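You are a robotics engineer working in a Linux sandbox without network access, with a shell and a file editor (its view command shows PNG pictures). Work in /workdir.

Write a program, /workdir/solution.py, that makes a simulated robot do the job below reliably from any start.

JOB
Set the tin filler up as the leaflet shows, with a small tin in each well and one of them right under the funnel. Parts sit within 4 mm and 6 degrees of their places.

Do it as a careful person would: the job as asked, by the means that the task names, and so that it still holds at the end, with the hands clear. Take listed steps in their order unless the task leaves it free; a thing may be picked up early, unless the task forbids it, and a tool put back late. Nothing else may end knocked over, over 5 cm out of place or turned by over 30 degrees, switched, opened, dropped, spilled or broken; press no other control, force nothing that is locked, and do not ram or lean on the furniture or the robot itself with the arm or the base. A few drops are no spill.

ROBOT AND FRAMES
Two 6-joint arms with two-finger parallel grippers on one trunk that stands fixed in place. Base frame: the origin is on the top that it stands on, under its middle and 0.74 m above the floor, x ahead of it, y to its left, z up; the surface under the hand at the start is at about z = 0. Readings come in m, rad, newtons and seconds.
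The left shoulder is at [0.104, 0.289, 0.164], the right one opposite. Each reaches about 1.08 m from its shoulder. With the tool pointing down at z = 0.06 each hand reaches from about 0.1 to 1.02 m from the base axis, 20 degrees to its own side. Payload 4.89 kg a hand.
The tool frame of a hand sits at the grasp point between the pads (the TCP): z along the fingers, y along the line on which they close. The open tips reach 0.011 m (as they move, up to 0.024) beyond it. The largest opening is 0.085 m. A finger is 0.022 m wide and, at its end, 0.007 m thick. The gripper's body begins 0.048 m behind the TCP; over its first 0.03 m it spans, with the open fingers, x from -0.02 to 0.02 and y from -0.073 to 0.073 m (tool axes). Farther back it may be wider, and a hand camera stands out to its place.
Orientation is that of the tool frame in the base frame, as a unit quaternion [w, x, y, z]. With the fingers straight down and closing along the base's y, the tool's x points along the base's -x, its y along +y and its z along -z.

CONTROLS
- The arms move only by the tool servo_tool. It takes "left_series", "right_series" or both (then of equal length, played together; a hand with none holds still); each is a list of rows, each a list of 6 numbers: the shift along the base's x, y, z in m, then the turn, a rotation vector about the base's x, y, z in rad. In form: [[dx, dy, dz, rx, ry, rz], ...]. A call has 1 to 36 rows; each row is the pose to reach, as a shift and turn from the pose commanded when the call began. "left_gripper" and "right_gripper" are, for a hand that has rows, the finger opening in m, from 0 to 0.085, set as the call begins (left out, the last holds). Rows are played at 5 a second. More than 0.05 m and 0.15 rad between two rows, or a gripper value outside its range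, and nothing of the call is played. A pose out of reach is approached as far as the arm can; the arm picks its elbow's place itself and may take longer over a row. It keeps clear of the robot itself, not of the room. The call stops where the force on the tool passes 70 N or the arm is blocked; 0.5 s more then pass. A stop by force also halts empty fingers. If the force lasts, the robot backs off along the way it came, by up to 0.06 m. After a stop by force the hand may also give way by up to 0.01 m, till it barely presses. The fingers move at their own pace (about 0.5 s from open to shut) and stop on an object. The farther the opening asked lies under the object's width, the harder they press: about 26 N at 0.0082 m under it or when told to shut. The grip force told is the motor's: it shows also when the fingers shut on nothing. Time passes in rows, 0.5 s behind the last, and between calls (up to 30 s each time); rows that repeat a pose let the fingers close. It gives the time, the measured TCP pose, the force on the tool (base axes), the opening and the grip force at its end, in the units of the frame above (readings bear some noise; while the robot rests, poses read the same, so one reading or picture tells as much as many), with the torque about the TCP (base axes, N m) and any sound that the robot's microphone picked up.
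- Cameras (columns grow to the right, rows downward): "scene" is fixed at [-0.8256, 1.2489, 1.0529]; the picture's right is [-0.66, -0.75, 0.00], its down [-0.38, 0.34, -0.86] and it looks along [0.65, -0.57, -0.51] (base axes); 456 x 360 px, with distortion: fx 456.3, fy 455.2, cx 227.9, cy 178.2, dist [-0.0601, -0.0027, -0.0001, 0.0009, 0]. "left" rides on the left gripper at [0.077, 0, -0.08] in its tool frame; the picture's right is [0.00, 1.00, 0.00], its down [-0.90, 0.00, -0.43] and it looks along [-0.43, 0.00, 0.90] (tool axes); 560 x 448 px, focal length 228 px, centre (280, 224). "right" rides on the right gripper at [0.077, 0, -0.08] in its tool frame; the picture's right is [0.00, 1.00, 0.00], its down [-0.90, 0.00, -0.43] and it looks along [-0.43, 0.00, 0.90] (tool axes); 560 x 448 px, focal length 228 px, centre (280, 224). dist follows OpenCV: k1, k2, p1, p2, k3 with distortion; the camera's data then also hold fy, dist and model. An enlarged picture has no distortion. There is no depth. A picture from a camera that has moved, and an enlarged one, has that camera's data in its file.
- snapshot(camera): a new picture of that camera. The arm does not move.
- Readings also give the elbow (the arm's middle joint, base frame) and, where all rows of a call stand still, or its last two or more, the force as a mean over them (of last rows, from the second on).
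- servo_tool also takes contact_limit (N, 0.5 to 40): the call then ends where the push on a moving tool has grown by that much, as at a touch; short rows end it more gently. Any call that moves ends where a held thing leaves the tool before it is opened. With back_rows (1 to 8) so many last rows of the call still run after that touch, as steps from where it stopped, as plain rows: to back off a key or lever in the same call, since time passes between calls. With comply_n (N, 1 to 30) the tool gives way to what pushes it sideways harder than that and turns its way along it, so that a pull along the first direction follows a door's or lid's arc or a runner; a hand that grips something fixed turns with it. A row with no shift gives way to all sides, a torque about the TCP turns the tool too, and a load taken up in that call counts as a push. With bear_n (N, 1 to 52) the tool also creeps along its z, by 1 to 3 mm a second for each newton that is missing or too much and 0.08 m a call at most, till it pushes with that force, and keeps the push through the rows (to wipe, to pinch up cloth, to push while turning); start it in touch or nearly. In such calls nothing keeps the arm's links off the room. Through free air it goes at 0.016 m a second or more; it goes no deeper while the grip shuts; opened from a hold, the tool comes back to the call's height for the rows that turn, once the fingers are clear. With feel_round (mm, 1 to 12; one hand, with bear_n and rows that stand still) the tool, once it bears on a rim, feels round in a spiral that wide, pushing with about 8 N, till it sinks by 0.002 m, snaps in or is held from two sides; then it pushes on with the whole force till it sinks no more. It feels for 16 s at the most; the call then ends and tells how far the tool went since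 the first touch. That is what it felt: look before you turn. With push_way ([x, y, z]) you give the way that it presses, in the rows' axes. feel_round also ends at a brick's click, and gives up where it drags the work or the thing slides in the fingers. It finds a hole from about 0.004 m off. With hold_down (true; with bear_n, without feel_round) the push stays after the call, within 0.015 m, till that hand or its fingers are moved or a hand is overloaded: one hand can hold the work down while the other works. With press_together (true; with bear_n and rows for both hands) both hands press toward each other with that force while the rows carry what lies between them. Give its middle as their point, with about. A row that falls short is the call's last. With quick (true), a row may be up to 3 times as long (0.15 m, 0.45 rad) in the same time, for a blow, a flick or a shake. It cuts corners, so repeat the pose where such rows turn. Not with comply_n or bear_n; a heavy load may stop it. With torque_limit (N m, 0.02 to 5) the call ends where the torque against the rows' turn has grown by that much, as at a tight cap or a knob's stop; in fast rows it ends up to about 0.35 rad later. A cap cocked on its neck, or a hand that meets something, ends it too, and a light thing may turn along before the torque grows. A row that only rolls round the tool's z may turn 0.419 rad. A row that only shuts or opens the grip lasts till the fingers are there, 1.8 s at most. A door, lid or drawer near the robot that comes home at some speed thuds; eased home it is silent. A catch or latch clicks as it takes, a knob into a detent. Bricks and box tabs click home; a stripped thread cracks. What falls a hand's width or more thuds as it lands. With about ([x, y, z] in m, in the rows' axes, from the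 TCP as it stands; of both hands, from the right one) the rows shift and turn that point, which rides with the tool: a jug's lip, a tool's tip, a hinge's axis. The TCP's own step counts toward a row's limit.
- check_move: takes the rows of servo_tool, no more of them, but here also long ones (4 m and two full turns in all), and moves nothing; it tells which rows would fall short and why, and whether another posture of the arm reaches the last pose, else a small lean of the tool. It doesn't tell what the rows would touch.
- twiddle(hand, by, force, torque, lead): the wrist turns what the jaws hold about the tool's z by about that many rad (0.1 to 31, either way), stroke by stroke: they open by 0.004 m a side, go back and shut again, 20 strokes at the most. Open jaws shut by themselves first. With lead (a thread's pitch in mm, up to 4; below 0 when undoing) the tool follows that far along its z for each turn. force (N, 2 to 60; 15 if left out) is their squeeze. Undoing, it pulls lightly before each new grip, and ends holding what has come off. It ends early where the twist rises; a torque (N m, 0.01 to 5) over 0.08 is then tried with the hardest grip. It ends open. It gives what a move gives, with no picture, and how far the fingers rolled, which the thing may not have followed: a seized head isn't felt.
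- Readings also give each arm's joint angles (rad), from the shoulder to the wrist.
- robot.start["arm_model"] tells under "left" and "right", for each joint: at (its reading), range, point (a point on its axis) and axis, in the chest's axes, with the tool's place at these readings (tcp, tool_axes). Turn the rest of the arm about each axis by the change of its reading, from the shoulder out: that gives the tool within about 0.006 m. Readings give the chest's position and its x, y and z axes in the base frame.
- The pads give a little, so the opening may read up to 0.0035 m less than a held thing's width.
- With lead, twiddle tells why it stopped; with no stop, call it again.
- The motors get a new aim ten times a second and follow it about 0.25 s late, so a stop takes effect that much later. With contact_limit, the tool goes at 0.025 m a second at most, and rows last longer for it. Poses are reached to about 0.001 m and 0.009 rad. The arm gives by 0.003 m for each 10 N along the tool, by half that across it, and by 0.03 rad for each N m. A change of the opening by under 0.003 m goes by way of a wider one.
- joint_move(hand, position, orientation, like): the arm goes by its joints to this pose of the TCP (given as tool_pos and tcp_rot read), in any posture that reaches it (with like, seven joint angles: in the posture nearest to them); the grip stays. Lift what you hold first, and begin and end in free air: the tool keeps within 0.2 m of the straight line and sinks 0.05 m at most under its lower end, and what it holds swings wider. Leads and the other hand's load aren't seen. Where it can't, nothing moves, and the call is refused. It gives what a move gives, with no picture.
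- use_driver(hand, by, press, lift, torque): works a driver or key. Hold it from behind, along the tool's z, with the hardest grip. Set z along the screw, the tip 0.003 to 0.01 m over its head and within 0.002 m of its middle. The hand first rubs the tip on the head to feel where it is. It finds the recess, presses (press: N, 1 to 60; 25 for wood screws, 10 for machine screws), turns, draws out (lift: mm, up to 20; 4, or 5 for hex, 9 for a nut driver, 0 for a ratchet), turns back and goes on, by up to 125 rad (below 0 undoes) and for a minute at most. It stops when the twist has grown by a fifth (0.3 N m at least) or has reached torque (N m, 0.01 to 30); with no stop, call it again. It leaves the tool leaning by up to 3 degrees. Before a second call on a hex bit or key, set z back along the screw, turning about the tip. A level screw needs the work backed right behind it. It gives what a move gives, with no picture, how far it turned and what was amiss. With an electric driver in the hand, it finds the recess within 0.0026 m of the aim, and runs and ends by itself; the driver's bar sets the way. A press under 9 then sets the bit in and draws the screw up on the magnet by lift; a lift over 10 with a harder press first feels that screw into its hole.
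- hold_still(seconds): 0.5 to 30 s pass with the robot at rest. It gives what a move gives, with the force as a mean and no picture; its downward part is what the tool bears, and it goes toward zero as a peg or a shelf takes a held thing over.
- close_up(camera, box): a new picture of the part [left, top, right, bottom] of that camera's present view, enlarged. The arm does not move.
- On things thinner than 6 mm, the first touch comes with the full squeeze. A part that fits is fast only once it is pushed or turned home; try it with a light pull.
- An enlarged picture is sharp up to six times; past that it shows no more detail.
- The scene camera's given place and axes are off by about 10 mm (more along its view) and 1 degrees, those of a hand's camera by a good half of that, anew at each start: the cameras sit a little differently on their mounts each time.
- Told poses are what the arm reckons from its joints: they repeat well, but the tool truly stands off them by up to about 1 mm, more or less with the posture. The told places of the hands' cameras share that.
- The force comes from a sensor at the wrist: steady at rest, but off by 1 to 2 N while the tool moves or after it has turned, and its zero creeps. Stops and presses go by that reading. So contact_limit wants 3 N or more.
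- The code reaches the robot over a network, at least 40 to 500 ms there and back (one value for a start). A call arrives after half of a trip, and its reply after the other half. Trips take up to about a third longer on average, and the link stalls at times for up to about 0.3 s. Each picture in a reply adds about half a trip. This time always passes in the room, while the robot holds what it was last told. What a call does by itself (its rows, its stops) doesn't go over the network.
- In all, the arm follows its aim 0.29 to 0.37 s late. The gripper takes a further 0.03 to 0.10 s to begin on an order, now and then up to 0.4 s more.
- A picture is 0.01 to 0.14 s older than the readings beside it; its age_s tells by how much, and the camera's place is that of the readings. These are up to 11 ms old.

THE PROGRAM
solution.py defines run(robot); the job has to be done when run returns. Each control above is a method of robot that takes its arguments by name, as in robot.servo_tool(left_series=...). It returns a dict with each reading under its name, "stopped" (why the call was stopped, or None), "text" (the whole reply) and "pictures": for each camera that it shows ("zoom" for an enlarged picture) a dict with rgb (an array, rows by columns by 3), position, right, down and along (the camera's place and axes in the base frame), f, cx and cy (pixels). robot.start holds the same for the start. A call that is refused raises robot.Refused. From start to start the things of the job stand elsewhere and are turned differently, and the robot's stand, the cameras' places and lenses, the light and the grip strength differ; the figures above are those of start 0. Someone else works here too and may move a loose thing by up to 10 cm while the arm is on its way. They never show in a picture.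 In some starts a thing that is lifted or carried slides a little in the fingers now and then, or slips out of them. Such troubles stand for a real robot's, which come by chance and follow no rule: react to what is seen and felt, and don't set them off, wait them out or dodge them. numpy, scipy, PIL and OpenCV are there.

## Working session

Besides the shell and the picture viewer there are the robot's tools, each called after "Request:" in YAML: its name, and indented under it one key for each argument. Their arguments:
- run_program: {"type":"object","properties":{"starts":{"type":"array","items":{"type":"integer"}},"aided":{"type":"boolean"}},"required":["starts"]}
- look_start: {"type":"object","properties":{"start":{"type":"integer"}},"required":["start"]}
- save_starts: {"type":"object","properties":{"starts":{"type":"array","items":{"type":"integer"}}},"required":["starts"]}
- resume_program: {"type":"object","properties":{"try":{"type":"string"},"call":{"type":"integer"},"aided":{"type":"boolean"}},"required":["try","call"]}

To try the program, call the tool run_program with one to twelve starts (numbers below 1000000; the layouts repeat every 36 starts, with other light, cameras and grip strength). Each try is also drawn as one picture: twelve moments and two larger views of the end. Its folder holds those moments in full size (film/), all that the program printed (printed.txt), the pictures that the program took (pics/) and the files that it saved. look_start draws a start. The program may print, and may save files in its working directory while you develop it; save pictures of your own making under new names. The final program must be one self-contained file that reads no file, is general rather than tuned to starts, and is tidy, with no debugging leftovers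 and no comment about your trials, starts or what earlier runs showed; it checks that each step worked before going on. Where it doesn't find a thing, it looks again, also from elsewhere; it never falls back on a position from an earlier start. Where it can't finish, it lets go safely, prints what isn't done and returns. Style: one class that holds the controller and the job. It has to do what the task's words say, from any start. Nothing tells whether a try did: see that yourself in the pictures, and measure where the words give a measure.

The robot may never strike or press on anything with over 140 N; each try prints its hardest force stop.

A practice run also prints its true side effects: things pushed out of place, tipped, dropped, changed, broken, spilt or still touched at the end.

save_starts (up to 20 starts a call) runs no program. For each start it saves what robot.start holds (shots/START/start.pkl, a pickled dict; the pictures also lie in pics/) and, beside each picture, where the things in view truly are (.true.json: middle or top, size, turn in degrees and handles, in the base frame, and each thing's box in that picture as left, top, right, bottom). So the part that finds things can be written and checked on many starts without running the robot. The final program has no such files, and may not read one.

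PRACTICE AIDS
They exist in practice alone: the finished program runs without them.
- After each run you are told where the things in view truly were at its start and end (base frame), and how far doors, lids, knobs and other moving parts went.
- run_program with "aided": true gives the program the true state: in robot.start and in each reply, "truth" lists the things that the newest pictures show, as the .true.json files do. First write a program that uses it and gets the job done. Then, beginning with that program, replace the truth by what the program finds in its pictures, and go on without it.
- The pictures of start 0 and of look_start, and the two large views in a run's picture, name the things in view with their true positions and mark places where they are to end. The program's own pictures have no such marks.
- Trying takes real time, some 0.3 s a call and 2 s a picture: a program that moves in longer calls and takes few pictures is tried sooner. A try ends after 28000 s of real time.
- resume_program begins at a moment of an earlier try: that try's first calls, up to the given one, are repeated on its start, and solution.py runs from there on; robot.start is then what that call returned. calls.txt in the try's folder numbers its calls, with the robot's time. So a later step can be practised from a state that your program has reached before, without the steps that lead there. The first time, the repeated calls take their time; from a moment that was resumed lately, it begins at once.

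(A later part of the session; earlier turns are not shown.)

```bash
cd /workdir && cat src/c_parts.py src/d_vision.py
```

```text
# ---------------------------------------------------------------- the kit (shapes in mm)

SOCKET = [(13.3, 14), (13.3, 36.3), (10, 36.3), (8.3, 33.5), (8.3, 14)]
WELL = [(31, 4), (31, 12), (28.9, 12), (27, 10), (27, 4)]
EYELET = [(5.7, 0), (14.3, 0), (14.3, 12), (7.6, 12), (5.7, 9.6), (5.7, 0)]
WELLS = [50 * heading(angle) for angle in np.radians([90, 210, 330])]
TRAY = [((-116, -146, 0), (116, 146, 5)), ((-120, -150, 0), (120, -146, 12)), ((-120, 146, 0), (120, 150, 12)),
        ((-120, -150, 0), (-116, 150, 12)), ((116, -150, 0), (120, 150, 12))]
TRAY_TUBES = [(x, y, [(outer, 5), (outer, top), (inner, top), (inner, 5)]) for x, y, outer, inner, top in
              [(50, 90, 33, 28, 65), (50, -15, 30.2, 25.5, 89.5), (75, -110, 13, 9.8, 27), (15, -110, 13, 9.8, 27)]]
FORMS = {
    "base": shape([(-105, 50, SOCKET), (105, 50, SOCKET), (0, 0, [(5, 14), (5, 29.5), (3, 33.7), (0, 33.7)])],
                  [((-130, -92, 2), (130, 128, 14))]),
    "plate": shape(boxes=[((-130, -110, 2), (130, 110, 14))], spacing=3),
    "turntable": shape([(0, 0, [(0, 0), (85, 0), (85, 4), (12, 4), (12, 44), (10, 46), (0, 46)])]
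                       + [(x, y, WELL) for x, y, _ in WELLS], spacing=3),
    "tin": shape([(0, 0, [(0, 0), (25.2, 0), (25.9, 13.8), (25.6, 20), (24.3, 20), (24.3, 3), (23.3, 1.6), (0, 1.6)])]),
    "post": shape([(0, 0, [(0, 0), (6.2, 0), (8, 2), (8, 84.5), (5, 84.5), (5, 98.7), (3, 102), (0, 102)])], spacing=1),
    "bridge": shape([(0, 0, [(28.8, 0), (38.5, 0), (38.5, 12), (30.6, 12), (28.8, 9.5), (28.8, 0)]),
                     (105, 0, EYELET), (-105, 0, EYELET)],
                    [((37, -10.5, 0), (96, 10.5, 12)), ((-96, -10.5, 0), (-37, 10.5, 12))]),
    "funnel": shape([(0, 0, [(0, 0), (4.8, 0), (4.8, 16), (28, 50), (28, 58.5), (33, 58.5), (33, 62.7), (28, 62.7),
                             (28, 106), (26.3, 106), (25, 50), (0, 15)])]),
    "plunger": shape([(0, 0, [(0, 0), (1, 0), (3, 4), (3, 76), (22.2, 76), (24.5, 80.5), (24.5, 84), (28.8, 84),
                              (28.8, 86.5), (27, 89), (3, 89), (3, 97.5), (11, 97.5), (11.8, 99), (11.8, 112.5),
                              (8.8, 116), (0, 116)])], spacing=1.5),
    "grey tray": shape(TRAY_TUBES, TRAY + [((-100, y - 4, 5), (-40, y + 4, 17)) for y in (-65, 65)], spacing=4),
    "black tray": shape(boxes=TRAY, spacing=4),
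    "leaflet": shape(boxes=[((0, -210, -2), (297, 210, 0))], spacing=4),
}
LEAFLET_SLOPE = turn(-EY * np.radians(62.5))
FIXTURES = ("base", "leaflet", "grey tray", "black tray")
# The leaflet's steps in their order, with each part's places on the base (the tins': on the turntable).
SEATS = {"turntable": [(0, 0, 14)], "tin": [well + 4 * UP for well in WELLS], "post": [(-105, 50, 14), (105, 50, 14)],
         "bridge": [(0, 50, 98)], "funnel": [(0, 50, 52)], "plunger": [(0, 50, 74)]}
# How far above its place a part begins to go in, and the turn after which it looks the same (degrees).
ENTRY = {"turntable": 21, "tin": 8, "post": 24, "bridge": 17, "funnel": 20, "plunger": 25}
SYMMETRY = {"turntable": 120, "bridge": 180}
# Where the grey tray keeps parts upright.
HOLDERS = {"post": [(75, -110, 5), (15, -110, 5)], "funnel": [(50, 90, 7)], "plunger": [(50, -15, 7)]}
# The tilts at which parts lie steadily on their sides (degrees).
LYING = {"tin": [90], "post": [90], "funnel": [96], "plunger": [72]}
# Grips, the best first: x and z of the gripped spot, the width there, the room for the finger tips along
# and across the part's axis, and the angles between that axis and the fingers (degrees).
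SLANTS = (45, 60, 30, 75, 90)
GRIPS = {
    "turntable": [(0, 36, 24, 17, 30, (0,)), (0, 38, 24, 11, 30, (0, 30, 45))],
    "tin": [(0, 15, 52, 5.8, 30, (0,)), (0, 10, 52, 8, 30, (45, 135))],
    "post": [(0, 68, 16, 18, 30, (0,)), (0, 76, 16, 8, 30, (0,)), (0, 66, 16, 20, 6, SLANTS),
             (0, 25, 16, 20, 6, (90, 120))],
    "bridge": [(0, 6, 78, 6, 30, (0,)), (0, 6, 78, 3.5, 30, (0,)), (55, 6, 22, 4, 30, (0,)), (-55, 6, 22, 4, 30, (0,)),
               (0, 6, 78, 6, 30, (15, 30))],
    "funnel": [(0, 85, 56, 15, 30, (0,)), (0, 85, 56, 19, 16, SLANTS), (0, 60, 66, 20, 20, (135,))],
    "plunger": [(0, 105, 23.6, 13, 30, (0,)), (0, 106, 23.6, 15.5, 14, SLANTS), (0, 106, 23.6, 15.5, 7, SLANTS),
                (0, 58, 6, 14, 14, (135,))],
}


def make_thing(kind, frame):
    return Record(kind=kind, form=FORMS[kind], pose=frame)


def middle_of(thing):
    return apply(thing.pose, thing.form.middle)


def skin_of(thing):
    return apply(thing.pose, thing.form.skin)


def without(things, *left_out):
    return [thing for thing in things if not any(thing is other for other in left_out)]


def seated_pose(thing, seat):
    """Of the poses that put a thing in a seat, the one nearest to its present orientation."""
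    axes = swing(thing.pose[:3, 2], seat[:3, 2]) @ thing.pose[:3, :3]
    if thing.kind in SYMMETRY:
        period = np.radians(SYMMETRY[thing.kind])
        axes = seat[:3, :3] @ turn(UP * period * round(yaw_of(seat[:3, :3].T @ axes) / period))
    return pose(seat[:3, 3], axes)


def sits_in(thing, seat):
    """Whether a thing is in a seat; the turntable also has to hold a well under the funnel's place."""
    centred = pose(thing.form.middle)
    return apart(thing.pose @ centred, seated_pose(thing, seat) @ centred, 0.0032,
                 0.04 if thing.kind == "turntable" else 0.085) < 1


def grips_of(kind):
    """The tool's poses in a part's frame, each with the width between the pads."""
    for x, z, width, along, across, leans in GRIPS[kind]:
        for lean in np.radians([sign * lean for lean in leans for sign in ((1, -1) if lean else (1,))]):
            sine, cosine = max(abs(np.sin(lean)), 1e-6), max(abs(np.cos(lean)), 1e-6)
            past = min((along - 11 * sine) / cosine, (across - 11 * cosine) / sine) / 1000
            tool = pose([x / 1000, 0, z / 1000], tool_down(0, lean)) @ pose(UP * (past - finger_tip(width / 1000)))
            yield tool, width / 1000

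# ---------------------------------------------------------------- pictures and fitting

FOCAL, PICTURE = 227.6, np.array([560, 448])


def make_view(hand, picture, mount_fix, robot_balls):
    """A picture with its camera, its tones (brightness, red-green, yellow-blue) and its edge tensor."""
    told = pose(picture["position"], Rotation.from_matrix(
        np.column_stack([picture["right"], picture["down"], picture["along"]])).as_matrix())
    red, green, blue = cv2.split(np.log(cv2.GaussianBlur(np.float32(picture["rgb"]), (0, 0), 0.9) + 20))
    tone = cv2.merge([(red + green + blue) / 3, red - green, (red + green) / 2 - blue])
    gx, gy = (cv2.Scharr(tone * np.float32([1, 1.5, 1.5]), -1, *way) / 32 for way in ((1, 0), (0, 1)))
    tensor = cv2.merge([(gx * gx).sum(2), (gx * gy).sum(2), (gy * gy).sum(2)])
    grain = np.sqrt(np.percentile(tensor[::3, ::3, 0] + tensor[::3, ::3, 2], 40))
    view = Record(hand=hand, camera=told @ mount_fix, f=picture["f"], tone=tone, tensor=tensor, grain=grain,
                  centre=np.array([picture["cx"], picture["cy"]]) - 0.5, robot_balls=robot_balls)
    mask_robot(view)
    return view


def mask_robot(view):
    """Works out for each pixel the depth up to which the robot leaves it in sight."""
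    view.sight, view.ridges = np.full(view.tone.shape[:2], 9, np.float32), None
    centres, radii = apply(inverse(view.camera), view.robot_balls[:, :3]), view.robot_balls[:, 3] * 1.05 + 0.001
    ring = np.array([heading(a) for a in np.linspace(0, 2 * np.pi, 14)[1:]])
    for index in np.argsort(-centres[:, 2]):
        centre, radius = centres[index], radii[index]
        away = np.linalg.norm(centre)
        if centre[2] > 0.005 and away > 1.2 * radius:
            rim = centre + ring @ swing(UP, centre / away).T * radius / np.sqrt(1 - (radius / away) ** 2)
            rim = rim[:, :2] / np.maximum(rim[:, 2:], 0.01) * view.f + view.centre
            cv2.fillConvexPoly(view.sight, rim.round().astype(np.int32), max(centre[2] - radius, 0))
    view.sight[:3] = view.sight[-3:] = view.sight[:, :3] = view.sight[:, -3:] = 0


def project(view, points):
    """Pixels and depths of points."""
    local = (points - view.camera[:3, 3]) @ view.camera[:3, :3]
    depth = np.maximum(local[..., 2], 1e-3)
    return local[..., :2] / depth[..., None] * view.f + view.centre, depth


def lookup(image, pixels):
    """The values of the nearest pixels; those of the border for what lies outside."""
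    columns = np.clip(pixels[..., 0] + 0.5, 0, image.shape[1] - 1).astype(int)
    return image[np.clip(pixels[..., 1] + 0.5, 0, image.shape[0] - 1).astype(int), columns]


def in_sight(view, points):
    pixels, depth = project(view, points)
    return lookup(view.sight, pixels) > depth


def edge_weight(view, strength):
    """0 for the picture's grain, towards 1 for a clear edge."""
    excess = np.maximum(strength - 1.5 * view.grain, 0) ** 2
    return excess / (excess + (0.004 + 1.5 * view.grain) ** 2)


def hidden(things, points, eye):
    """Which points the things hide from the eye."""
    out, rays = np.zeros(len(points), bool), unit(points - eye)
    for thing in things:
        near = ~out & (np.linalg.norm(np.cross(middle_of(thing) - eye, rays), axis=1) < thing.form.radius)
        if near.any():
            back = inverse(thing.pose)
            out[near] = blocked(thing.form, apply(back, points[near]), apply(back, eye), 0.003)
    return out


def edge_matches(view, form, frame, reach, others=(), most=500):
    """For each visible outline point: the picture's edges across it, as offsets in m and weights."""
    if not in_sight(view, apply(frame, form.skin[::7])).any():
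        return None
    eye = view.camera[:3, 3]
    local, tangents = outline(form, apply(inverse(frame), eye))
    points, tangents = apply(frame, local), tangents @ frame[:3, :3].T
    keep = np.flatnonzero(in_sight(view, points))
    keep = keep[np.linalg.norm(np.cross(tangents[keep], unit(points[keep] - eye)), axis=1) > 0.3]
    thinning = len(keep) // most + 1
    keep = keep[::thinning]
    keep = keep[~hidden(others, points[keep], eye)]
    if len(keep) < 8:
        return None
    points, tangents = points[keep], tangents[keep]
    pixels, depth = project(view, points)
    along = unit(project(view, points + 1e-4 * tangents)[0] - pixels)
    across = along[:, ::-1] * [1, -1]
    normals = unit(np.cross(tangents, points - eye))
    scale = ((project(view, points + 1e-4 * normals)[0] - pixels) * across).sum(1) / 1e-4
    span = int(min(reach * np.median(np.abs(scale)) + 3, 60))
    line = (pixels[:, None] + np.arange(-span, span + 1)[:, None] * across[:, None]).astype(np.float32)
    xx, xy, yy = cv2.split(cv2.remap(view.tensor, line, None, cv2.INTER_LINEAR))
    nx, ny = across.T[:, :, None]
    power = np.maximum(xx * nx * nx + 2 * xy * nx * ny + yy * ny * ny, 0)
    strength = np.sqrt(power)
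    weight = edge_weight(view, strength) * (power / (xx + yy + 1e-12)) ** 6 * (lookup(view.sight, line) > depth[:, None])
    before, at, after = strength[:, :-2], strength[:, 1:-1], strength[:, 2:]
    weight = weight[:, 1:-1] * ((at > before) & (at >= after))
    offset = np.arange(1 - span, span) + np.clip((after - before) / np.maximum(4 * at - 2 * before - 2 * after, 1e-9), -1, 1)
    best = np.argsort(-weight * (1 - 0.5 * np.abs(offset) / span), axis=1)[:, :5]
    return Record(points=points, local=local[keep], normals=normals, pixel=1 / np.abs(scale), pixels=pixels,
                  offsets=np.take_along_axis(offset, best, 1) / scale[:, None],
                  weights=np.take_along_axis(weight, best, 1), share=len(keep) * thinning / len(local))


def solve_matches(matches, slopes, pull, reach, starts=1):
    """The step, in units of its prior spread, that lays the most outline points on edges."""
    offsets, weights, pixel = (np.concatenate([getattr(m, key) for m in matches]).astype(np.float32)
                               for key in ("offsets", "weights", "pixel"))
    count = slopes.shape[1]
    spread = np.linalg.cholesky(np.linalg.inv(slopes.T @ slopes / (len(slopes) * (0.25 * reach) ** 2) + np.eye(count)))
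    steps = np.random.default_rng(0).normal(size=(starts, count)) @ spread.T
    steps[0] = 0
    finest = np.hypot(0.00025, 0.5 * pixel)
    for width in np.geomspace(reach * (0.4 if starts == 1 else 0.2), 0.0001, 14):
        sigma = np.hypot(width, finest).astype(np.float32)
        miss = (offsets - (steps @ slopes.T).astype(np.float32)[:, :, None]) / sigma[:, None]
        likely = weights * np.exp(-0.5 * np.minimum(miss * miss, 60))
        total = likely.sum(2)
        scale = 0.2 / ((total + 0.3) * sigma ** 2)
        normal = (slopes.T * (total * scale)[:, None]) @ slopes + np.eye(count)
        steps = np.linalg.solve(normal, (((likely * offsets).sum(2) * scale) @ slopes - pull)[..., None])[..., 0]
    return steps[np.argmax(likely.max(2).sum(1) - ((steps + pull) ** 2).sum(1))]


def agreement(match, aside=0.0):
    """For each outline point, how well it lies on an edge (0 to 1)."""
    sigma = np.hypot(0.0005, 0.7 * match.pixel)
    return (match.weights * np.exp(-0.5 * ((match.offsets - aside) / sigma[:, None]) ** 2)).max(1)


def freedom(shift, spin, axes=np.eye(3)):
    """The spreads of a pose along and about three axes, as columns of steps."""
    spreads = np.r_[np.ones(3) * shift, np.ones(3) * spin]
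    return (np.kron(np.eye(2), axes) * spreads)[:, spreads > 0]


def fit(views, form, frame, free, reaches, others=(), pivot=None):
    """Lays a shape's outline on the edges in the views. Gives its pose and how well it agrees."""
    gone = np.zeros(free.shape[1])
    pivot = form.middle if pivot is None else apply(inverse(frame), pivot)
    most = max(150, 1500 // max(len(views), 1))
    for reach in (*reaches, None):
        found = [edge_matches(view, form, frame, reach or 0.003, others, most) for view in views]
        matches = [match for match in found if match]
        if not matches:
            return Record(pose=frame, score=0.0, share=0.0, matches=found)
        if reach is None:
            return Record(pose=frame, score=np.concatenate([agreement(m) for m in matches]).mean(),
                          share=sum(m.share for m in matches), matches=found)
        about = apply(frame, pivot)
        slopes = np.concatenate([np.c_[m.normals, np.cross(m.points - about, m.normals)] for m in matches]) @ free
        step = solve_matches(matches, slopes, gone, reach, 16 if reach > 0.002 else 1)
        gone += step
        frame = shifted(pose((free @ step)[:3], turn((free @ step)[3:])) @ shifted(frame, -about), about)


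def fit_cameras(views, things, camera_free, thing_free, reaches, others=()):
    """Corrects each hand's views, and the things' poses, so that they agree. Gives the corrections."""
    count = thing_free.shape[1]
    gone, fixes = np.zeros(12 + count * len(things)), {hand: np.eye(4) for hand in HANDS}
    for reach in reaches:
        matches, slopes = [], []
        for view, (number, thing) in itertools.product(views, enumerate(things)):
            match = edge_matches(view, thing.form, thing.pose, reach, [*without(things, thing), *others], 300)
            if match:
                rows = np.zeros((len(match.points), len(gone)))
                local, normals = apply(inverse(view.camera), match.points), match.normals @ view.camera[:3, :3]
                first = 6 * HANDS.index(view.hand)
                rows[:, first:first + 6] = -np.c_[normals, np.cross(local, normals)] @ camera_free
                first, levers = 12 + count * number, match.points - thing.pose[:3, 3]
                rows[:, first:first + count] = np.c_[match.normals, np.cross(levers, match.normals)] @ thing_free
                matches.append(match)
                slopes.append(rows)
        if not matches:
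            break
        step = solve_matches(matches, np.concatenate(slopes), gone, reach)
        gone += step
        moves = {hand: stepped(np.eye(4), camera_free @ part) for hand, part in zip(HANDS, step[:12].reshape(2, 6))}
        fixes = {hand: fixes[hand] @ moves[hand] for hand in HANDS}
        for thing, part in zip(things, step[12:].reshape(len(things), count)):
            thing.pose = stepped(thing.pose, thing_free @ part)
        for view in views:
            view.camera = view.camera @ moves[view.hand]
    return fixes
```

```bash
cd /workdir && cat src/e_search.py src/f_control.py
```

```text
# ---------------------------------------------------------------- searching

BINS = 12
FIXED, FLAT, LOOSE = freedom(0, 0), freedom([0.01, 0.01, 0], [0, 0, 0.08]), freedom([0.008, 0.008, 0.004], 0.12)
TABLE = np.array([[-0.04, -0.52], [0.68, 0.62]])
# How each thing may rest: usual and rare tilts, step and period of its turn (degrees), step of its place (m).
RESTING = {
    "plate": ([0], [], 6, 180, 0.014), "base": ([0], [], 5, 360, 0.01), "leaflet": ([-62.5], [], 4, 40, 0.01),
    "grey tray": ([0], [], 5, 360, 0.01), "black tray": ([0], [], 5, 180, 0.01),
    "turntable": ([0], [], 10, 120, 0.007), "bridge": ([0, -8, 8], [-18, 18, -28, 28], 5, 180, 0.008),
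    "tin": ([0], [20, 90, 160, 180], 15, 360, 0.004), "post": ([0], [75, 90, 105], 8, 360, 0.004),
    "funnel": ([0, 64, 76, 95], [25, 45, 115, 180], 15, 360, 0.007),
    "plunger": ([0, 73, 90, 123], [25, 50, 105, 150, 180], 12, 360, 0.006),
}


def sketches(form, count=64):
    """A few outline points and tangents: of a round shape from each angle to its axis, else from above."""
    if form.sketches is None:
        form.sketches = []
        for angle in np.radians(np.arange(0, 181, 6)) if form.round else [0.02]:
            points, tangents = outline(form, form.middle + 0.45 * np.array([np.sin(angle), 0, np.cos(angle)]))
            form.sketches.append(np.c_[points, tangents][np.linspace(0, len(points) - 1, count).astype(int)])
        form.sketches = np.array(form.sketches, np.float32)
    return form.sketches


def ridges(view):
    """The crests of a view's edges: pixels, weights and direction bins."""
    if view.ridges is None:
        xx, xy, yy = cv2.split(view.tensor)
        strength = np.sqrt(xx + yy)
        rows, columns = np.nonzero((edge_weight(view, strength) > 0.25) & (view.sight > 1))
        angle = np.arctan2(2 * xy[rows, columns], (xx - yy)[rows, columns]) / 2
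        pixels, across, crest = np.c_[columns, rows], np.c_[np.cos(angle), np.sin(angle)], strength[rows, columns]
        keep = (crest >= lookup(strength, pixels + across)) & (crest > lookup(strength, pixels - across))
        view.ridges = pixels[keep], edge_weight(view, crest[keep]), (angle[keep] / np.pi + 0.5) * BINS
    return view.ridges


def coloured(view, kind):
    """The pixels that may belong to this kind of thing, judged by their colour."""
    redness, yellowness = view.tone[..., 1], view.tone[..., 2]
    if kind == "bridge":
        return redness > 0.55
    if kind == "turntable":
        return redness < -0.1
    return (np.abs(redness) < 0.4) & (yellowness < 0.8)


def explained(view, things):
    """The pixels on the outlines of things that are already known."""
    mask = np.zeros(view.sight.shape, np.uint8)
    for thing in things:
        if in_sight(view, skin_of(thing)[::7]).any():
            points, tangents = outline(thing.form, apply(inverse(thing.pose), view.camera[:3, 3]))
            keep = in_sight(view, apply(thing.pose, points))
            ends = [project(view, apply(thing.pose, (points + side * thing.form.spacing * tangents)[keep]))[0]
                    for side in (-0.5, 0.5)]
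            strokes = np.stack(ends, 1).round().astype(np.int32)
            cv2.polylines(mask, strokes, False, 1, 3)
            if thing.kind == "leaflet":
                pixels, depth = project(view, apply(thing.pose, thing.form.points))
                cv2.fillConvexPoly(mask, cv2.convexHull(pixels[depth > 0.02].astype(np.int32)), 1)
    return mask > 0


def evidence_map(view, allowed, tolerance):
    """At half size and for each direction: how much the view speaks for an outline passing there."""
    pixels, weights, directions = (part[lookup(allowed, ridges(view)[0])] for part in ridges(view))
    height, width = (np.array(view.sight.shape) + 1) // 2
    size = 2 * int(tolerance / 2 + 0.3) + 1
    layers = np.zeros((BINS, height, width), np.float32)
    for number, layer in enumerate(layers):
        off = np.abs((directions - number + BINS / 2) % BINS - BINS / 2)
        near = off < 1.6
        np.maximum.at(layer, (pixels[near, 1] // 2, pixels[near, 0] // 2), weights[near] * np.minimum(1.8 - off[near], 1))
        layer[:] = cv2.blur(cv2.dilate(layer, cv2.getStructuringElement(cv2.MORPH_ELLIPSE, (size, size))), (3, 3))
    layers -= 0.2 + 0.8 * cv2.blur(layers.mean(0), (9, 9))
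    return (layers * 100 * (view.sight[::2, ::2] > 1)).astype(np.int8)


def resting_poses(kind, tilts, height):
    """Poses of a thing that rests with its middle above the origin."""
    form, (step, period) = FORMS[kind], RESTING[kind][2:4]
    poses = []
    for tilt in tilts:
        leaning = turn(EY * np.radians(tilt))
        lift = height - (form.skin @ leaning[2]).min()
        for yaw in [0] if form.round and tilt % 180 == 0 else np.arange(0, period, step) - period // 2:
            axes = turn(UP * np.radians(yaw)) @ leaning
            poses.append(pose(np.r_[-(axes @ form.middle)[:2], lift], axes))
    return np.array(poses)


def rough_search(views, masks, kind, poses, region, count):
    """The most likely poses of a thing, from a grid of places and the given orientations."""
    form, step, pad = FORMS[kind], RESTING[kind][4], 100
    cells = np.array(list(itertools.product(*(np.arange(a + 3 * step, b + 3 * step, 6 * step) for a, b in zip(*region)), [0])))
    within = np.array(list(itertools.product(*[(np.arange(6) - 2.5) * step] * 2, [0])))
    middles = poses[:, :3, :3] @ form.middle + poses[:, :3, 3]
    votes = np.zeros((len(poses), len(cells), len(within)), np.int32)
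    for view, mask in zip(views, masks):
        pixels, depth = project(view, cells + middles.mean(0))
        rim = 0.5 * form.radius / 0.4 * view.f
        seen = np.flatnonzero((np.abs(pixels - PICTURE / 2) < PICTURE / 2 + min(rim, pad)).all(1) & (depth > 0.1))
        if not len(seen):
            continue
        allowed = (cv2.dilate(coloured(view, kind).astype(np.uint8), np.ones((7, 7))) > 0) & ~mask
        layers = np.pad(evidence_map(view, allowed, 0.7 * step * view.f / np.median(depth[seen])), ((0,), (pad,), (pad,)))
        strides = np.array([1, layers.shape[2]])
        for number, (frame, middle) in enumerate(zip(poses, middles)):
            axes, sketch = np.broadcast_to(frame[:3, :3], (len(seen), 3, 3)), sketches(form)
            if form.round:
                toward = unit(view.camera[:3, 3] - cells[seen] - middle)
                sideways = unit(np.cross(frame[:3, 2], toward))
                axes = np.stack([np.cross(sideways, frame[:3, 2]), sideways, axes[:, :, 2]], 2)
                sketch = sketch[np.round(np.degrees(np.arccos(toward @ frame[:3, 2])) / 6).astype(int)]
            centres = (cells[seen] + middle)[:, None]
            points = centres + (sketch[..., :3] - form.middle) @ axes.transpose(0, 2, 1)
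            spots = project(view, points)[0]
            along = project(view, points + 0.001 * sketch[..., 3:] @ axes.transpose(0, 2, 1))[0] - spots
            bins = np.round(np.arctan2(along[..., 1], along[..., 0]) / np.pi * BINS).astype(int) % BINS
            offsets = np.round((spots - project(view, centres)[0]) / 2).astype(int) @ strides + bins * layers[0].size
            places = (np.round(project(view, centres + within)[0] / 2 - 0.25).astype(int) + pad) @ strides
            votes[number, seen] += layers.take(offsets[:, :, None] + places[:, None], mode="clip").sum(1, dtype=np.int16)
    order = np.argsort(-votes.max(2), axis=None)[:60 * count]
    found = []
    for number, cell in zip(*np.unravel_index(order, votes.shape[:2])):
        frame = shifted(poses[number], cells[cell] + within[votes[number, cell].argmax()])
        axis = 2 if form.round else 0
        if all(np.linalg.norm(apply(frame, form.middle) - apply(other, form.middle)) > 0.02
               or frame[:3, axis] @ other[:3, axis] < 0.8 for other in found):
            found.append(frame)
        if len(found) == count:
            break
    return found


def support(views, masks, kind, result):
    """How clearly a fitted outline lies on edges of the right colour that nothing else explains."""
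    gain, weight = 0.0, 0.0
    for view, mask, match in zip(views, masks, result.matches):
        if match:
            fitting = cv2.dilate(coloured(view, kind).astype(np.uint8), np.ones((7, 7)))
            counts = np.where(lookup(mask, match.pixels), 0.2, 1.0)
            chance = (agreement(match, -0.003) + agreement(match, 0.003)) / 2
            excess = (agreement(match) - 0.5 * chance) * lookup(fitting, match.pixels) * counts ** 2
            gain, weight = gain + excess.mean() * match.share, weight + counts.mean() * match.share
    return gain / (weight + 0.4)


def upright_axes(frame):
    """The axes of a round thing, turned about its own axis so that y is level."""
    axis = frame[:3, 2]
    return turn(UP * np.arctan2(axis[1], axis[0])) @ turn(EY * tilt_of(frame))


def refit(views, kind, frame, known, reach=0.006, masks=None):
    """A thing fitted to the views from a guess, with its support and how much of it was in sight."""
    form = FORMS[kind]
    masks = masks or [explained(view, known) for view in views]
    result = fit(views, form, frame, FLAT if kind in FIXTURES else LOOSE, (reach, 0.003, 0.0015), known)
    best = support(views, masks, kind, result)
    place = result.pose[:3, 3]
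    if kind in ("tin", "turntable") and tilt_of(result.pose) < 0.15:
        points = np.concatenate([[place * (1 - UP)], *map(skin_of, known)])
        below = points[(np.linalg.norm((points - place)[:, :2], axis=1) < 0.004) & (points[:, 2] < place[2] + 0.006)]
        level = pose([*place[:2], below[:, 2].max(initial=0)], turn(UP * yaw_of(result.pose)))
        level = fit(views, form, level, FLAT, (0.003, 0.0015), known)
        if support(views, masks, kind, level) > 0.85 * best:
            result = level
    frame = pose(result.pose[:3, 3], upright_axes(result.pose)) if form.round else result.pose
    return Record(kind=kind, form=form, pose=frame, support=best, share=result.share)


def search(views, kind, known, region, guesses, thorough):
    """Candidates from guesses and from a search. Guesses count more; what floats or is hardly seen, less."""
    masks = [explained(view, known) for view in views]
    usual, rare = RESTING[kind][:2]
    heights = [0] if kind in FIXTURES else [0.004, 0.016, 0.03] if thorough else [0.004]
    frames = [frame for height in heights for frame in
              rough_search(views, masks, kind, resting_poses(kind, usual + rare * thorough, height), region, 7)]
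    found = [refit(views, kind, frame, known, 1.2 * RESTING[kind][4], masks) for frame in [*guesses, *frames]]
    ground = cKDTree(np.concatenate([*map(skin_of, known)]), balanced_tree=False)
    for number, thing in enumerate(found):
        lowest = skin_of(thing)[:, 2].min()
        afloat = lowest < -0.008 or min(lowest, ground.query(skin_of(thing)[::3], distance_upper_bound=0.01)[0].min()) > 0.008
        thing.support += 0.05 * (number < len(guesses)) - 0.04 * max(2 - thing.share, 0) - 0.08 * afloat
    return [thing for number, thing in enumerate(found) if number < len(guesses)
            or (np.abs(middle_of(thing)[:2] - region.mean(0)) < np.ptp(region, axis=0) / 2 + 0.01).all()]


# ---------------------------------------------------------------- the controller and the job

ROOM_LOW, ROOM_HIGH = np.array([-0.48, -0.95]), np.array([0.7, 0.92])
PARKED = [np.array([pan, -0.55, 1.35, 0.8, np.pi / 2, 0.0]) for pan in (0.0, 0.5, -0.5, 1.0, -0.9, 1.5, -1.3, -1.65)]
PATCHES = [np.array([x, y, 0.02]) for x in (0.15, 0.42) for y in (-0.28, 0.04, 0.36)]
STATIONS = [(0.41, 0.36, 0.0), (0.4, 0.26, 2.6), (0.28, 0.04, 1.57), (0.26, -0.24, -1.3)]
# Slopes (degrees) and distances from which a hand may look at something.
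VIEW_RANGES = [(25, 0.26), (25, 0.36), (42, 0.24), (42, 0.34), (60, 0.23), (60, 0.36), (78, 0.4)]
LIKELY, SURE = 0.16, 0.22
# How much of the safety margins may be given up, step by step, where a part is hard to get at.
LEEWAYS = (0.0, 0.002, 0.004)
BACK = pose(-0.04 * UP)  # from a grip to where the open fingers are clear of the part
SLIDE = 0.025  # room under a carried part, should it slide in the fingers


def opening_for(width, leeway):
    return min(width + 0.012 - 1.5 * leeway, OPEN)


class Setback(Exception):
    """A step did not work and may be tried again."""


class TinFiller:
    def __init__(self, robot):
        self.robot = robot
        self.now = robot.start
        self.fixes = {hand: np.eye(4) for hand in HANDS}
        self.held = {hand: None for hand in HANDS}
        self.aims = {hand: self.tool(hand) for hand in HANDS}
        self.things = []
        self.lost = []
        self.clearing = []
        self.surveyed = False
        self.setbacks = 0
        self.random = np.random.default_rng(1)

    # ------------------------------------------------------------ readings

    def tool(self, hand):
        axes = Rotation.from_quat(np.roll(self.now[hand + "_tcp_rot"], -1)).as_matrix()
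        return pose(self.now[hand + "_tool_pos"], axes)

    def joints(self, hand):
        """Joint angles that match the told tool pose, or the told ones in a posture of another sort."""
        exact, told = arm_joints(hand, self.tool(hand))[0], np.delete(self.now[hand + "_joint angles"], 2)
        return exact if np.abs(exact - told).max() < 0.2 else told

    def width(self, hand):
        return float(np.clip(self.now[hand + "_width"], 0, OPEN))

    def carried(self, hand):
        """Balls in the tool frame that cover the hand and what it holds."""
        hold = self.held[hand]
        return np.r_[hand_balls(hold.width), load_balls(hold.thing.form, hold.grip)] if hold else hand_balls(OPEN)

    def robot_balls(self, hand):
        centres, radii, _ = arm_balls(hand, self.joints(hand), hand_balls(self.width(hand)))
        return np.c_[centres[0], radii]

    # ------------------------------------------------------------ what is known of the kit

    def kit(self, kind):
        return [thing for thing in self.things if thing.kind == kind]

    def missing(self, kind):
        return len(SEATS.get(kind, [None])) - len(self.kit(kind))

    def seats(self, kind):
        bearers = self.kit("turntable" if kind == "tin" else "base")
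        return [bearer.pose @ pose(np.divide(place, 1000)) for bearer in bearers for place in SEATS.get(kind, [])]

    def holders(self, kind):
        return [tray.pose @ pose(np.divide(place, 1000)) for tray in self.kit("grey tray") for place in HOLDERS.get(kind, [])]

    def seated(self, thing):
        return any(sits_in(thing, seat) for seat in self.seats(thing.kind))

    def standing(self):
        """The things that are not in a hand."""
        return without(self.things, *(hold.thing for hold in self.held.values() if hold))

    def relocate(self, thing, frame):
        """Notes a thing's new pose; what is seated on it goes along."""
        riders = {"base": self.things, "turntable": self.kit("tin")}.get(thing.kind, [])
        motion = frame @ inverse(thing.pose)
        for each in [*filter(self.seated, riders)]:
            each.pose = motion @ each.pose
        thing.pose = frame

    def lose(self, thing, how):
        self.things = without(self.things, thing)
        self.lost.append(thing)
        raise Setback(f"a {thing.kind} {how}")

    def steps_left(self):
        return [kind for kind in SEATS if sum(map(self.seated, self.kit(kind))) < len(SEATS[kind])]

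    # ------------------------------------------------------------ keeping clear

    def surroundings(self, hand, leave_out=(), other_arm=True):
        """What an arm has to keep clear of: points on the things, links of the robot and a least height."""
        points = [[-UP], *map(skin_of, without(self.standing(), *leave_out))]
        if self.missing("leaflet"):
            points += [apply(pose([0.485, y, 0], LEAFLET_SLOPE), FORMS["leaflet"].skin[::5]) for y in (-0.33, 0)]
        other = OTHER[hand]
        links = arm_chain(other, self.joints(other))[1]
        wrist = apply(self.tool(other), [[0, 0.04, -0.06], [0, -0.04, -0.06], [0.08, 0, -0.1], [-0.03, 0, -0.1],
                                         [0, 0.04, -0.005], [0, -0.04, -0.005]])
        links = links + [(a, b, 0.04) for a, b in wrist.reshape(3, 2, 3)] if other_arm else links[:2]
        if self.held[other]:
            points.append(skin_of(self.held[other].thing))
        return Record(tree=cKDTree(np.concatenate(points), balanced_tree=False), links=links + MAST,
                      floor=0.07 if self.held[hand] and not any(map(self.missing, SEATS)) else 0.125)

    def slack(self, hand, joints, carried, around, close=False):
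        """For each row of joint angles, the least room beyond the safety margins (below 0: too near)."""
        centres, radii, owners = arm_balls(hand, joints, carried)
        margins = np.where(owners <= 3, 0.003, 0.012)
        if close:
            margins = np.where(owners < 9, margins, np.where(radii < 0.0055, 0.0, np.where(radii < 0.01, 0.002, 0.005)))
        gaps = np.full(centres.shape[:2], 0.05)
        groups = [(radii < 0.02, 0), ((radii >= 0.02) & (owners >= 2), 0)]
        for group, sag in groups + [(radii < 0.01, SLIDE)] * bool(self.held[hand] and not close):
            low = group & (centres[..., 2] - radii < 0.3)
            nearest = around.tree.query(centres[low] - sag * UP, distance_upper_bound=radii[group].max() + 0.02)[0]
            gaps[low] = np.minimum(gaps[low], nearest - np.broadcast_to(radii + margins, low.shape)[low])
        floor = np.where(owners <= 3, -1, margins + 0.001 if close else around.floor)
        gaps = np.minimum(gaps, centres[..., 2] - radii - floor)
        gaps = np.minimum(gaps, np.minimum(centres[..., :2] - ROOM_LOW, ROOM_HIGH - centres[..., :2]).min(2) - radii)
        least = np.minimum(gaps.min(1), np.minimum(wrist_lead(joints) - 0.13, 0.05))
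        coarse = (owners >= 2) & ((radii > 0.0085) | (np.arange(len(radii)) % 3 == 0))
        own_links = arm_chain(hand, joints)[1][:6]
        for links, movers in ((around.links, coarse), (own_links, coarse & (owners >= 8))):
            for link in links:
                least = np.minimum(least, link_gap(centres[:, movers], radii[movers], link) - (0.01 if close else 0.02))
        return least

    def slack_at(self, hand, tools, carried, around, close=False):
        """The slack at each tool pose; -1 where it is out of reach."""
        joints = arm_joints(hand, tools)
        reached, least = ~np.isnan(joints).any(1), np.full(len(joints), -1.0)
        if reached.any():
            least[reached] = self.slack(hand, joints[reached], carried, around, close)
        return least

    def route(self, hand, goal):
        """Joint angles along a clear way to the goal, or None."""
        start, carried, around = self.joints(hand), self.carried(hand), self.surroundings(hand)
        ends = self.slack(hand, [start, goal], carried, around)

        def leg(a, b):
            return np.linspace(a, b, int(np.abs((b - a) * [1, 1, 0.8, 0.5, 0.5, 0.25]).sum() / 0.03) + 2)

        def clear(a, b):
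            rows = leg(a, b)
            near_end = [np.minimum(0, least - 0.002 + 0.02 * np.abs(rows - end).sum(1))
                        for end, least in zip((start, goal), ends)]
            wanted = np.minimum(*near_end)
            return all((self.slack(hand, rows[pick], carried, around) >= wanted[pick]).all()
                       for pick in (slice(None, None, 6), slice(None)))

        def raised(joints, height):
            tool = arm_chain(hand, joints)[0][0]
            return arm_joints(hand, shifted(tool, UP * max(height - tool[2, 3], 0)))[0]

        def detours():
            yield []
            for height in (0.14, 0.18, 0.23, 0.3, 0.38, 0.46):
                yield [raised(start, height), raised(goal, height)]
            for attempt in range(100):
                middle = start + (goal - start) * self.random.random(6)
                middle = np.clip(middle + self.random.normal(size=6) * (0.1 + attempt / 200), JOINT_LOW, JOINT_HIGH)
                height = self.random.uniform(0.1, 0.45)
                yield [raised(start, height), middle, raised(goal, height)]

        for stops in detours():
            stops = [start, *(stop for stop in stops if not np.isnan(stop).any()), goal]
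            if all(clear(a, b) for a, b in zip(stops, stops[1:])):
                return np.concatenate([leg(a, b) for a, b in zip(stops, stops[1:])])
        return None

    def arm_gaps(self, hand, joints, carried, other_joints):
        """For each posture of the other arm, its least distance from this arm in any of these postures."""
        centres, radii, owners = arm_balls(hand, joints, carried)
        others, other_radii, _ = arm_balls(OTHER[hand], other_joints, self.carried(OTHER[hand]))
        centres, radii = centres[:, owners >= 2].reshape(-1, 3), np.tile(radii[owners >= 2], len(centres))
        return np.array([(cdist(other, centres) - radii - other_radii[:, None]).min() for other in others])

    def parkings(self, hand, joints, carried):
        """Folded postures of the other arm that leave room for these postures, the best first."""
        other = OTHER[hand]
        around, bare, now = self.surroundings(other, other_arm=False), self.carried(other), self.joints(other)
        found = []
        for parked, gap in zip(PARKED, self.arm_gaps(hand, joints, carried, PARKED)):
            sweep = np.linspace(np.r_[now[0], parked[1:]], parked, 24)[1:]
            if gap > 0.02 and self.slack(other, sweep, bare, around).min() >= 0:
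                found.append((0.01 * abs(parked[0] - now[0]) - min(gap, 0.08), parked))
        return [parked for _, parked in sorted(found, key=lambda entry: entry[0])]

    def make_way(self, hand, joints, carried, always=False):
        """Folds the other arm away if it is near these postures."""
        other = OTHER[hand]
        gap = self.arm_gaps(hand, joints, carried, self.joints(other))[0]
        if (always or gap < 0.04) and not self.held[other]:
            for parked in self.parkings(hand, joints, carried):
                way = self.route(other, parked)
                if way is not None:
                    return self.follow(other, way)
        if gap < 0.02:
            raise Setback(f"the {other} arm cannot make way")

    def above(self, hand, tool):
        """The lowest pose straight above this one from which the hand can travel."""
        tools = [shifted(tool, UP * rise) for rise in np.arange(0.01, 0.22, 0.01)]
        room = self.slack_at(hand, tools, self.carried(hand), self.surroundings(hand, other_arm=False))
        return tools[np.argmax(room >= min(room.max() - 0.001, 0.002))]

    # ------------------------------------------------------------ moving

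    def servo(self, hand, rows, opening=None, **options):
        """Plays rows of shifts and turns; notices if a held thing is gone. Tells why it stopped early."""
        if opening is not None:
            options[hand + "_gripper"] = float(np.clip(opening, 0, OPEN))
        try:
            self.now = self.robot.servo_tool(**{hand + "_series": np.asarray(rows).tolist()}, **options)
        except self.robot.Refused as refusal:
            raise Setback(f"a move was refused: {refusal}") from None
        aim, tool = stepped(self.aims[hand], rows[-1]), self.tool(hand)
        kept = not self.now["stopped"] and apart(aim, tool, 0.002, 0.02) < 1
        self.aims[hand] = stepped(aim, 0.25 * difference(aim, tool)) if kept else tool
        for holder, hold in self.held.items():
            if hold:
                self.relocate(hold.thing, self.tool(holder) @ hold.grip)
                if self.width(holder) < max(hold.width - 0.007, 0.0015):
                    self.held[holder] = None
                    self.lose(hold.thing, "slipped out of the fingers")
        return self.now["stopped"]

    def follow(self, hand, way):
        """Takes the arm along closely spaced joint angles, starting and ending softly."""
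        tools, pace = list(arm_chain(hand, way)[0]), 0.7 if self.held[hand] else 1.0
        while tools:
            start, rows, lengths = self.aims[hand], [np.zeros(6)], [0.0]
            while tools and lengths[-1] < 28 and np.linalg.norm(rows[-1][3:]) < 2.7:
                rows.append(difference(start, tools.pop(0)))
                move = rows[-1] - rows[-2]
                lengths.append(lengths[-1] + max(np.linalg.norm(move[:3]) / 0.045, np.linalg.norm(move[3:]) / 0.14) / pace)
            count = int(lengths[-1]) + 3
            speeds = np.minimum(np.minimum(np.arange(count) + 1, count - np.arange(count)), 3)
            marks = np.cumsum(speeds) / speeds.sum() * lengths[-1]
            eased = np.transpose([np.interp(marks, lengths, column) for column in np.transpose(rows)])
            stopped = self.servo(hand, eased, None if self.held[hand] else OPEN)
            if stopped or apart(self.tool(hand), stepped(start, rows[-1]), 0.015, 0.08) > 1:
                raise Setback(f"the {hand} arm fell short: {stopped}")

    def travel(self, hand, tool):
        """Takes the tool to a pose through free air."""
        goal = arm_joints(hand, tool)[0]
        if np.isnan(goal).any():
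            raise Setback(f"a pose is out of the {hand} arm's reach")
        for insist in (False, True):
            self.make_way(hand, [goal], self.carried(hand), insist)
            way = self.route(hand, goal)
            if way is not None:
                return self.follow(hand, way)
        raise Setback(f"the {hand} arm finds no clear way")

    def unwind(self, hand):
        """Takes an arm that has left its usual posture back to the folded one."""
        parked = arm_chain(hand, PARKED[0])[0][0]
        self.glide(hand, shifted(self.tool(hand), UP * max(0.3 - self.tool(hand)[2, 3], 0)))
        try:
            self.now = self.robot.joint_move(
                hand=hand, position=parked[:3, 3].tolist(), like=np.insert(PARKED[0], 2, 0).tolist(),
                orientation=np.roll(Rotation.from_matrix(parked[:3, :3]).as_quat(), 1).tolist())
        except self.robot.Refused as refusal:
            raise Setback(f"a move was refused: {refusal}") from None
        self.aims[hand] = self.tool(hand)

    def glide(self, hand, goal, limit=10, **options):
        """Moves the tool slowly and straight to a pose, stopping at a touch. Tells whether nothing stopped it."""
        count = min(int(apart(self.aims[hand], goal, 0.005, 0.05)) + 1, 36)
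        rows = np.linspace(0, difference(self.aims[hand], goal), count + 1)[1:]
        return not self.servo(hand, rows, contact_limit=limit, **options)

    def set_fingers(self, hand, opening):
        self.servo(hand, np.zeros((3, 6)), opening)
```

```bash
cd /workdir && cat src/g_look.py
```

```text
    # ------------------------------------------------------------ looking

    def look(self, hand, point=None, radius=None):
        """A view from a hand's camera: the whole picture, or one enlarged around a point."""
        if point is None:
            picture = self.robot.snapshot(camera=hand)["pictures"][hand]
        else:
            local = apply(inverse(self.tool(hand) @ CAMERA_MOUNT @ self.fixes[hand]), point)
            half = PICTURE / 2 * np.clip(radius / max(local[2], 0.01) * FOCAL / 224, 1 / 6, 1)
            middle = np.clip(local[:2] / max(local[2], 0.01) * FOCAL + PICTURE / 2, half, PICTURE - half)
            box = np.r_[middle - half, middle + half].round().astype(int).tolist()
            picture = self.robot.close_up(camera=hand, box=box)["pictures"]["zoom"]
        return make_view(hand, picture, self.fixes[hand], np.concatenate([*map(self.robot_balls, HANDS), MAST_BALLS]))

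    def viewpoints(self, hand, thing, eyes, busy):
        """Rated tool poses from which a hand sees a thing, best from another side than the given eyes."""
        other, middle = OTHER[hand], middle_of(thing)
        points = skin_of(thing)[::len(thing.form.skin) // 40]
        tools = []
        for yaw, (slope, away) in itertools.product(np.radians(np.arange(0, 360, 30)), VIEW_RANGES):
            axes = tool_down(yaw, np.radians(65 - slope))
            tools.append(pose(middle - axes @ (CAMERA_MOUNT[:3, 3] + away * CAMERA_MOUNT[:3, 2]), axes))
        bare = hand_balls(OPEN)
        tools = np.array(tools)[self.slack_at(hand, tools, bare, self.surroundings(hand, other_arm=False)) > 0.002]
        if unit(apply(inverse(self.tool(hand) @ CAMERA_MOUNT), middle))[2] > 0.96 and self.width(hand) > 0.08:
            tools = np.r_[tools, [self.tool(hand)]]
        if not len(tools):
            return
        joints = arm_joints(hand, tools)
        gaps = self.arm_gaps(other, [self.joints(other), *busy], self.carried(other), joints)
        centres, radii, _ = arm_balls(hand, joints, bare[::3])
        fixed_balls = np.r_[self.robot_balls(other), MAST_BALLS]
        others = [each for each in self.standing() if np.linalg.norm(middle_of(each) - middle) > 0.002]
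        for tool, posture, gap, own in zip(tools, joints, gaps, centres):
            if gap > 0.05 or not len(busy):
                eye, balls = apply(tool, CAMERA_MOUNT[:3, 3]), np.r_[fixed_balls, np.c_[own, radii]]
                seen = (link_gap(balls[None, :, :3], balls[:, 3], (eye, points, 0)) > 0) & ~hidden(others, points, eye)
                alike = sum((unit((eye - middle)[:2]) @ unit((earlier - middle)[:2]) + 0.2) ** 2 for earlier in eyes)
                effort = np.abs((posture - self.joints(hand)) * [1, 1, 1, 0.5, 0.5, 0.3]).sum() + 4 * (gap < 0.05)
                yield (seen.mean() - np.linalg.norm(eye - middle) - 0.3 * alike - 0.025 * effort
                       - 0.5 * abs(unit(eye - middle)[2] - 0.6)), hand, tool

    def go_and_see(self, hands, thing, eyes=(), busy=()):
        """Takes one of the hands to where it sees a thing well. Tells which, or None."""
        rated = [entry for hand in hands for entry in self.viewpoints(hand, thing, eyes, busy)]
        for _, hand, tool in sorted(rated, key=lambda entry: -entry[0])[:6]:
            if apart(self.tool(hand), tool, 0.002, 0.02) < 1 or self.try_travel(hand, tool):
                return hand
        return None

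    def try_travel(self, hand, tool):
        """Travels if there is a way; only the loss of a held thing counts as a setback."""
        count = len(self.things)
        try:
            self.travel(hand, tool)
        except Setback:
            if len(self.things) < count:
                raise
            return False
        return True

    def look_around(self, thing, radius, count):
        """Yields a growing list of views of a thing, each from a new side."""
        views = []
        for _ in range(count):
            hand = self.go_and_see(HANDS, thing, [view.camera[:3, 3] for view in views])
            if hand:
                views.append(self.look(hand, middle_of(thing), radius))
                yield views

    def survey(self):
        """Wide and enlarged views of the whole table from several places, with both hands."""
        wide, close = [], []
        scatter, self.surveyed = self.surveyed, True
        for hand, side in zip(HANDS, (1, -1)):
            other = OTHER[hand]
            self.try_travel(other, arm_chain(other, PARKED[4 if other == "right" else 5])[0][0])
            for x, y, yaw in STATIONS + scatter * self.random.uniform(-1, 1, (len(STATIONS), 3)) * [0.06, 0.1, 0.6]:
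                axes = tool_down(-side * yaw)
                eye = np.array([x, side * y, 0.41])
                if self.try_travel(hand, pose(eye - axes @ CAMERA_MOUNT[:3, 3], axes)):
                    wide.append(self.look(hand))
                    close += [self.look(hand, patch, 0.19) for patch in PATCHES
                              if unit(eye - patch)[2] > 0.72 and 50 < project(wide[-1], patch)[0][1] < 300]
        return wide, close

    # ------------------------------------------------------------ finding things

    def calibrate(self, views, things, reaches):
        """Finds how the cameras sit on the hands, from views of things that lie flat."""
        fixes = fit_cameras(views, things, freedom([0.004, 0.004, 0.01], 0.008), FLAT, reaches)
        self.fixes = {hand: self.fixes[hand] @ fixes[hand] for hand in HANDS}
        for view in views:
            mask_robot(view)

    def table(self):
        """The corners of the area where parts may lie: the table reaches a little beyond both trays."""
        sides = [tray.pose[1, 3] for tray in self.kit("grey tray") + self.kit("black tray")]
        if len(sides) < 2 or np.ptp(sides) < 0.4:
            return TABLE
        return np.array([[TABLE[0, 0], min(sides) - 0.27], [TABLE[1, 0], max(sides) + 0.27]])

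    def candidates(self, kind, views, region, thorough=False):
        """Yields the things of a kind that the views seem to show and that are not known yet, the best first."""
        found = search(views, kind, self.things, region, self.holders(kind) + self.seats(kind) * bool(self.lost), thorough)
        met = self.kit(kind)
        for thing in sorted(found, key=lambda thing: -thing.support):
            if thing.support > LIKELY and all(
                    np.median(cKDTree(skin_of(other)).query(skin_of(thing)[::5])[0]) > 0.008 for other in met):
                met.append(thing)
                yield thing

    def identify(self, kind, views):
        self.things += list(self.candidates(kind, views, self.table()))[:self.missing(kind)]

    def take_stock(self):
        """Surveys the table, calibrates the cameras on the base and finds the whole kit anew."""
        self.fixes = {hand: np.eye(4) for hand in HANDS}
        wide, close = self.survey()
        masks = [explained(view, []) for view in wide]
        plate = make_thing("plate", rough_search(wide, masks, "plate", resting_poses("plate", [0], 0.002), TABLE, 1)[0])
        self.calibrate(wide + close, [plate], (0.02, 0.012, 0.006, 0.003, 0.0015))
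        ways = [plate.pose @ pose(axes=turn(UP * yaw)) @ pose(-FORMS["base"].middle * EY) for yaw in (0, np.pi)]
        base = max((refit(close, "base", frame, [], 0.002) for frame in ways), key=lambda thing: thing.support)
        if base.support < SURE:
            raise Setback("the base was not found")
        self.things = [base]
        self.identify("leaflet", wide)
        self.identify("grey tray", wide)
        self.calibrate(wide + close, [base, *self.kit("grey tray")], (0.003, 0.002, 0.0015))
        for kind in ("black tray", "turntable", "bridge", "tin", "funnel", "plunger", "post"):
            self.identify(kind, wide + close)

    def searches(self, kind):
        """Yields views and a region to search: round where such a part was last, then the whole table."""
        for last in [thing for thing in self.lost if thing.kind == kind][-1:]:
            place = np.clip(middle_of(last)[:2], *self.table())
            for views in [*self.look_around(make_thing("turntable", pose([*place, 0.015])), 0.17, 4)][-1:]:
                yield views, np.clip([place - 0.19, place + 0.19], *self.table())
        wide, close = self.survey()
        yield close + wide, self.table()

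    def find(self, kind):
        """Looks for a missing part until a close look confirms it."""
        for views, region in self.searches(kind):
            for thing in list(self.candidates(kind, views, region, True))[:3]:
                if self.confirm(thing):
                    return self.things.append(thing)
        raise Setback(f"a {kind} was not found")

    def confirm(self, thing):
        """Measures a thing's pose from nearby, from two or three sides. Tells whether it is there."""
        for views in self.look_around(thing, thing.form.radius + 0.02, 3):
            if len(views) > 1 and self.remeasure(thing, views):
                return True
        return False

    def inspect(self, thing):
        if not self.confirm(thing):
            self.lose(thing, "is not where it was")

    def remeasure(self, thing, views):
        """Updates a thing's pose if the views show it clearly; a seated thing is taken to be level."""
        others = without(self.things, thing)
        found = refit(views, thing.kind, thing.pose, others)
        if found.support < SURE:
            return False
        for seat in self.seats(thing.kind) + self.holders(thing.kind):
            if sits_in(found, seat):
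                found.pose = fit(views, thing.form, seated_pose(found, seat), FLAT, (0.002, 0.0012), others).pose
        self.relocate(thing, found.pose)
        return True

    def register(self, views, leave_out=()):
        """Takes the arms' small pose errors out of the views, going by things whose poses are known."""
        anchors = [thing for thing in without(self.standing(), *leave_out)
                   if thing.kind in ("base", "grey tray") or self.seated(thing)]
        fit_cameras(views, anchors, freedom(0.0008, 0.001), FIXED, (0.004, 0.002, 0.0012), without(self.things, *anchors))
        for thing in anchors:
            if thing.kind in ("base", "turntable"):
                self.expect(thing, views, FIXED)

    def expect(self, thing, views, free):
        """Fits a thing within the given freedom; it counts as lost if its place is in sight and it is not there."""
        others = without(self.things, thing)
        result = fit(views, thing.form, thing.pose, free, (0.005, 0.002, 0.0012) if free.size else (), others)
        backing = support(views, [explained(view, others) for view in views], thing.kind, result)
        if result.share > 0.3 and backing < 0.12:
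            self.lose(thing, "has been moved")
        return result.pose if backing > 0.15 else thing.pose

    def review(self):
        """Measures the base and all that is built on it anew."""
        base = self.kit("base")[0]
        built = [thing for kind in SEATS for thing in self.kit(kind) if self.seated(thing)]
        for views in [*self.look_around(make_thing("turntable", base.pose @ pose([0, 0.025, 0.05])), 0.14, 3)][-1:]:
            if not self.remeasure(base, views):
                self.inspect(base)
            self.register(views, built)
            for thing in built:
                if not self.remeasure(thing, views) or not self.seated(thing):
                    self.inspect(thing)
```

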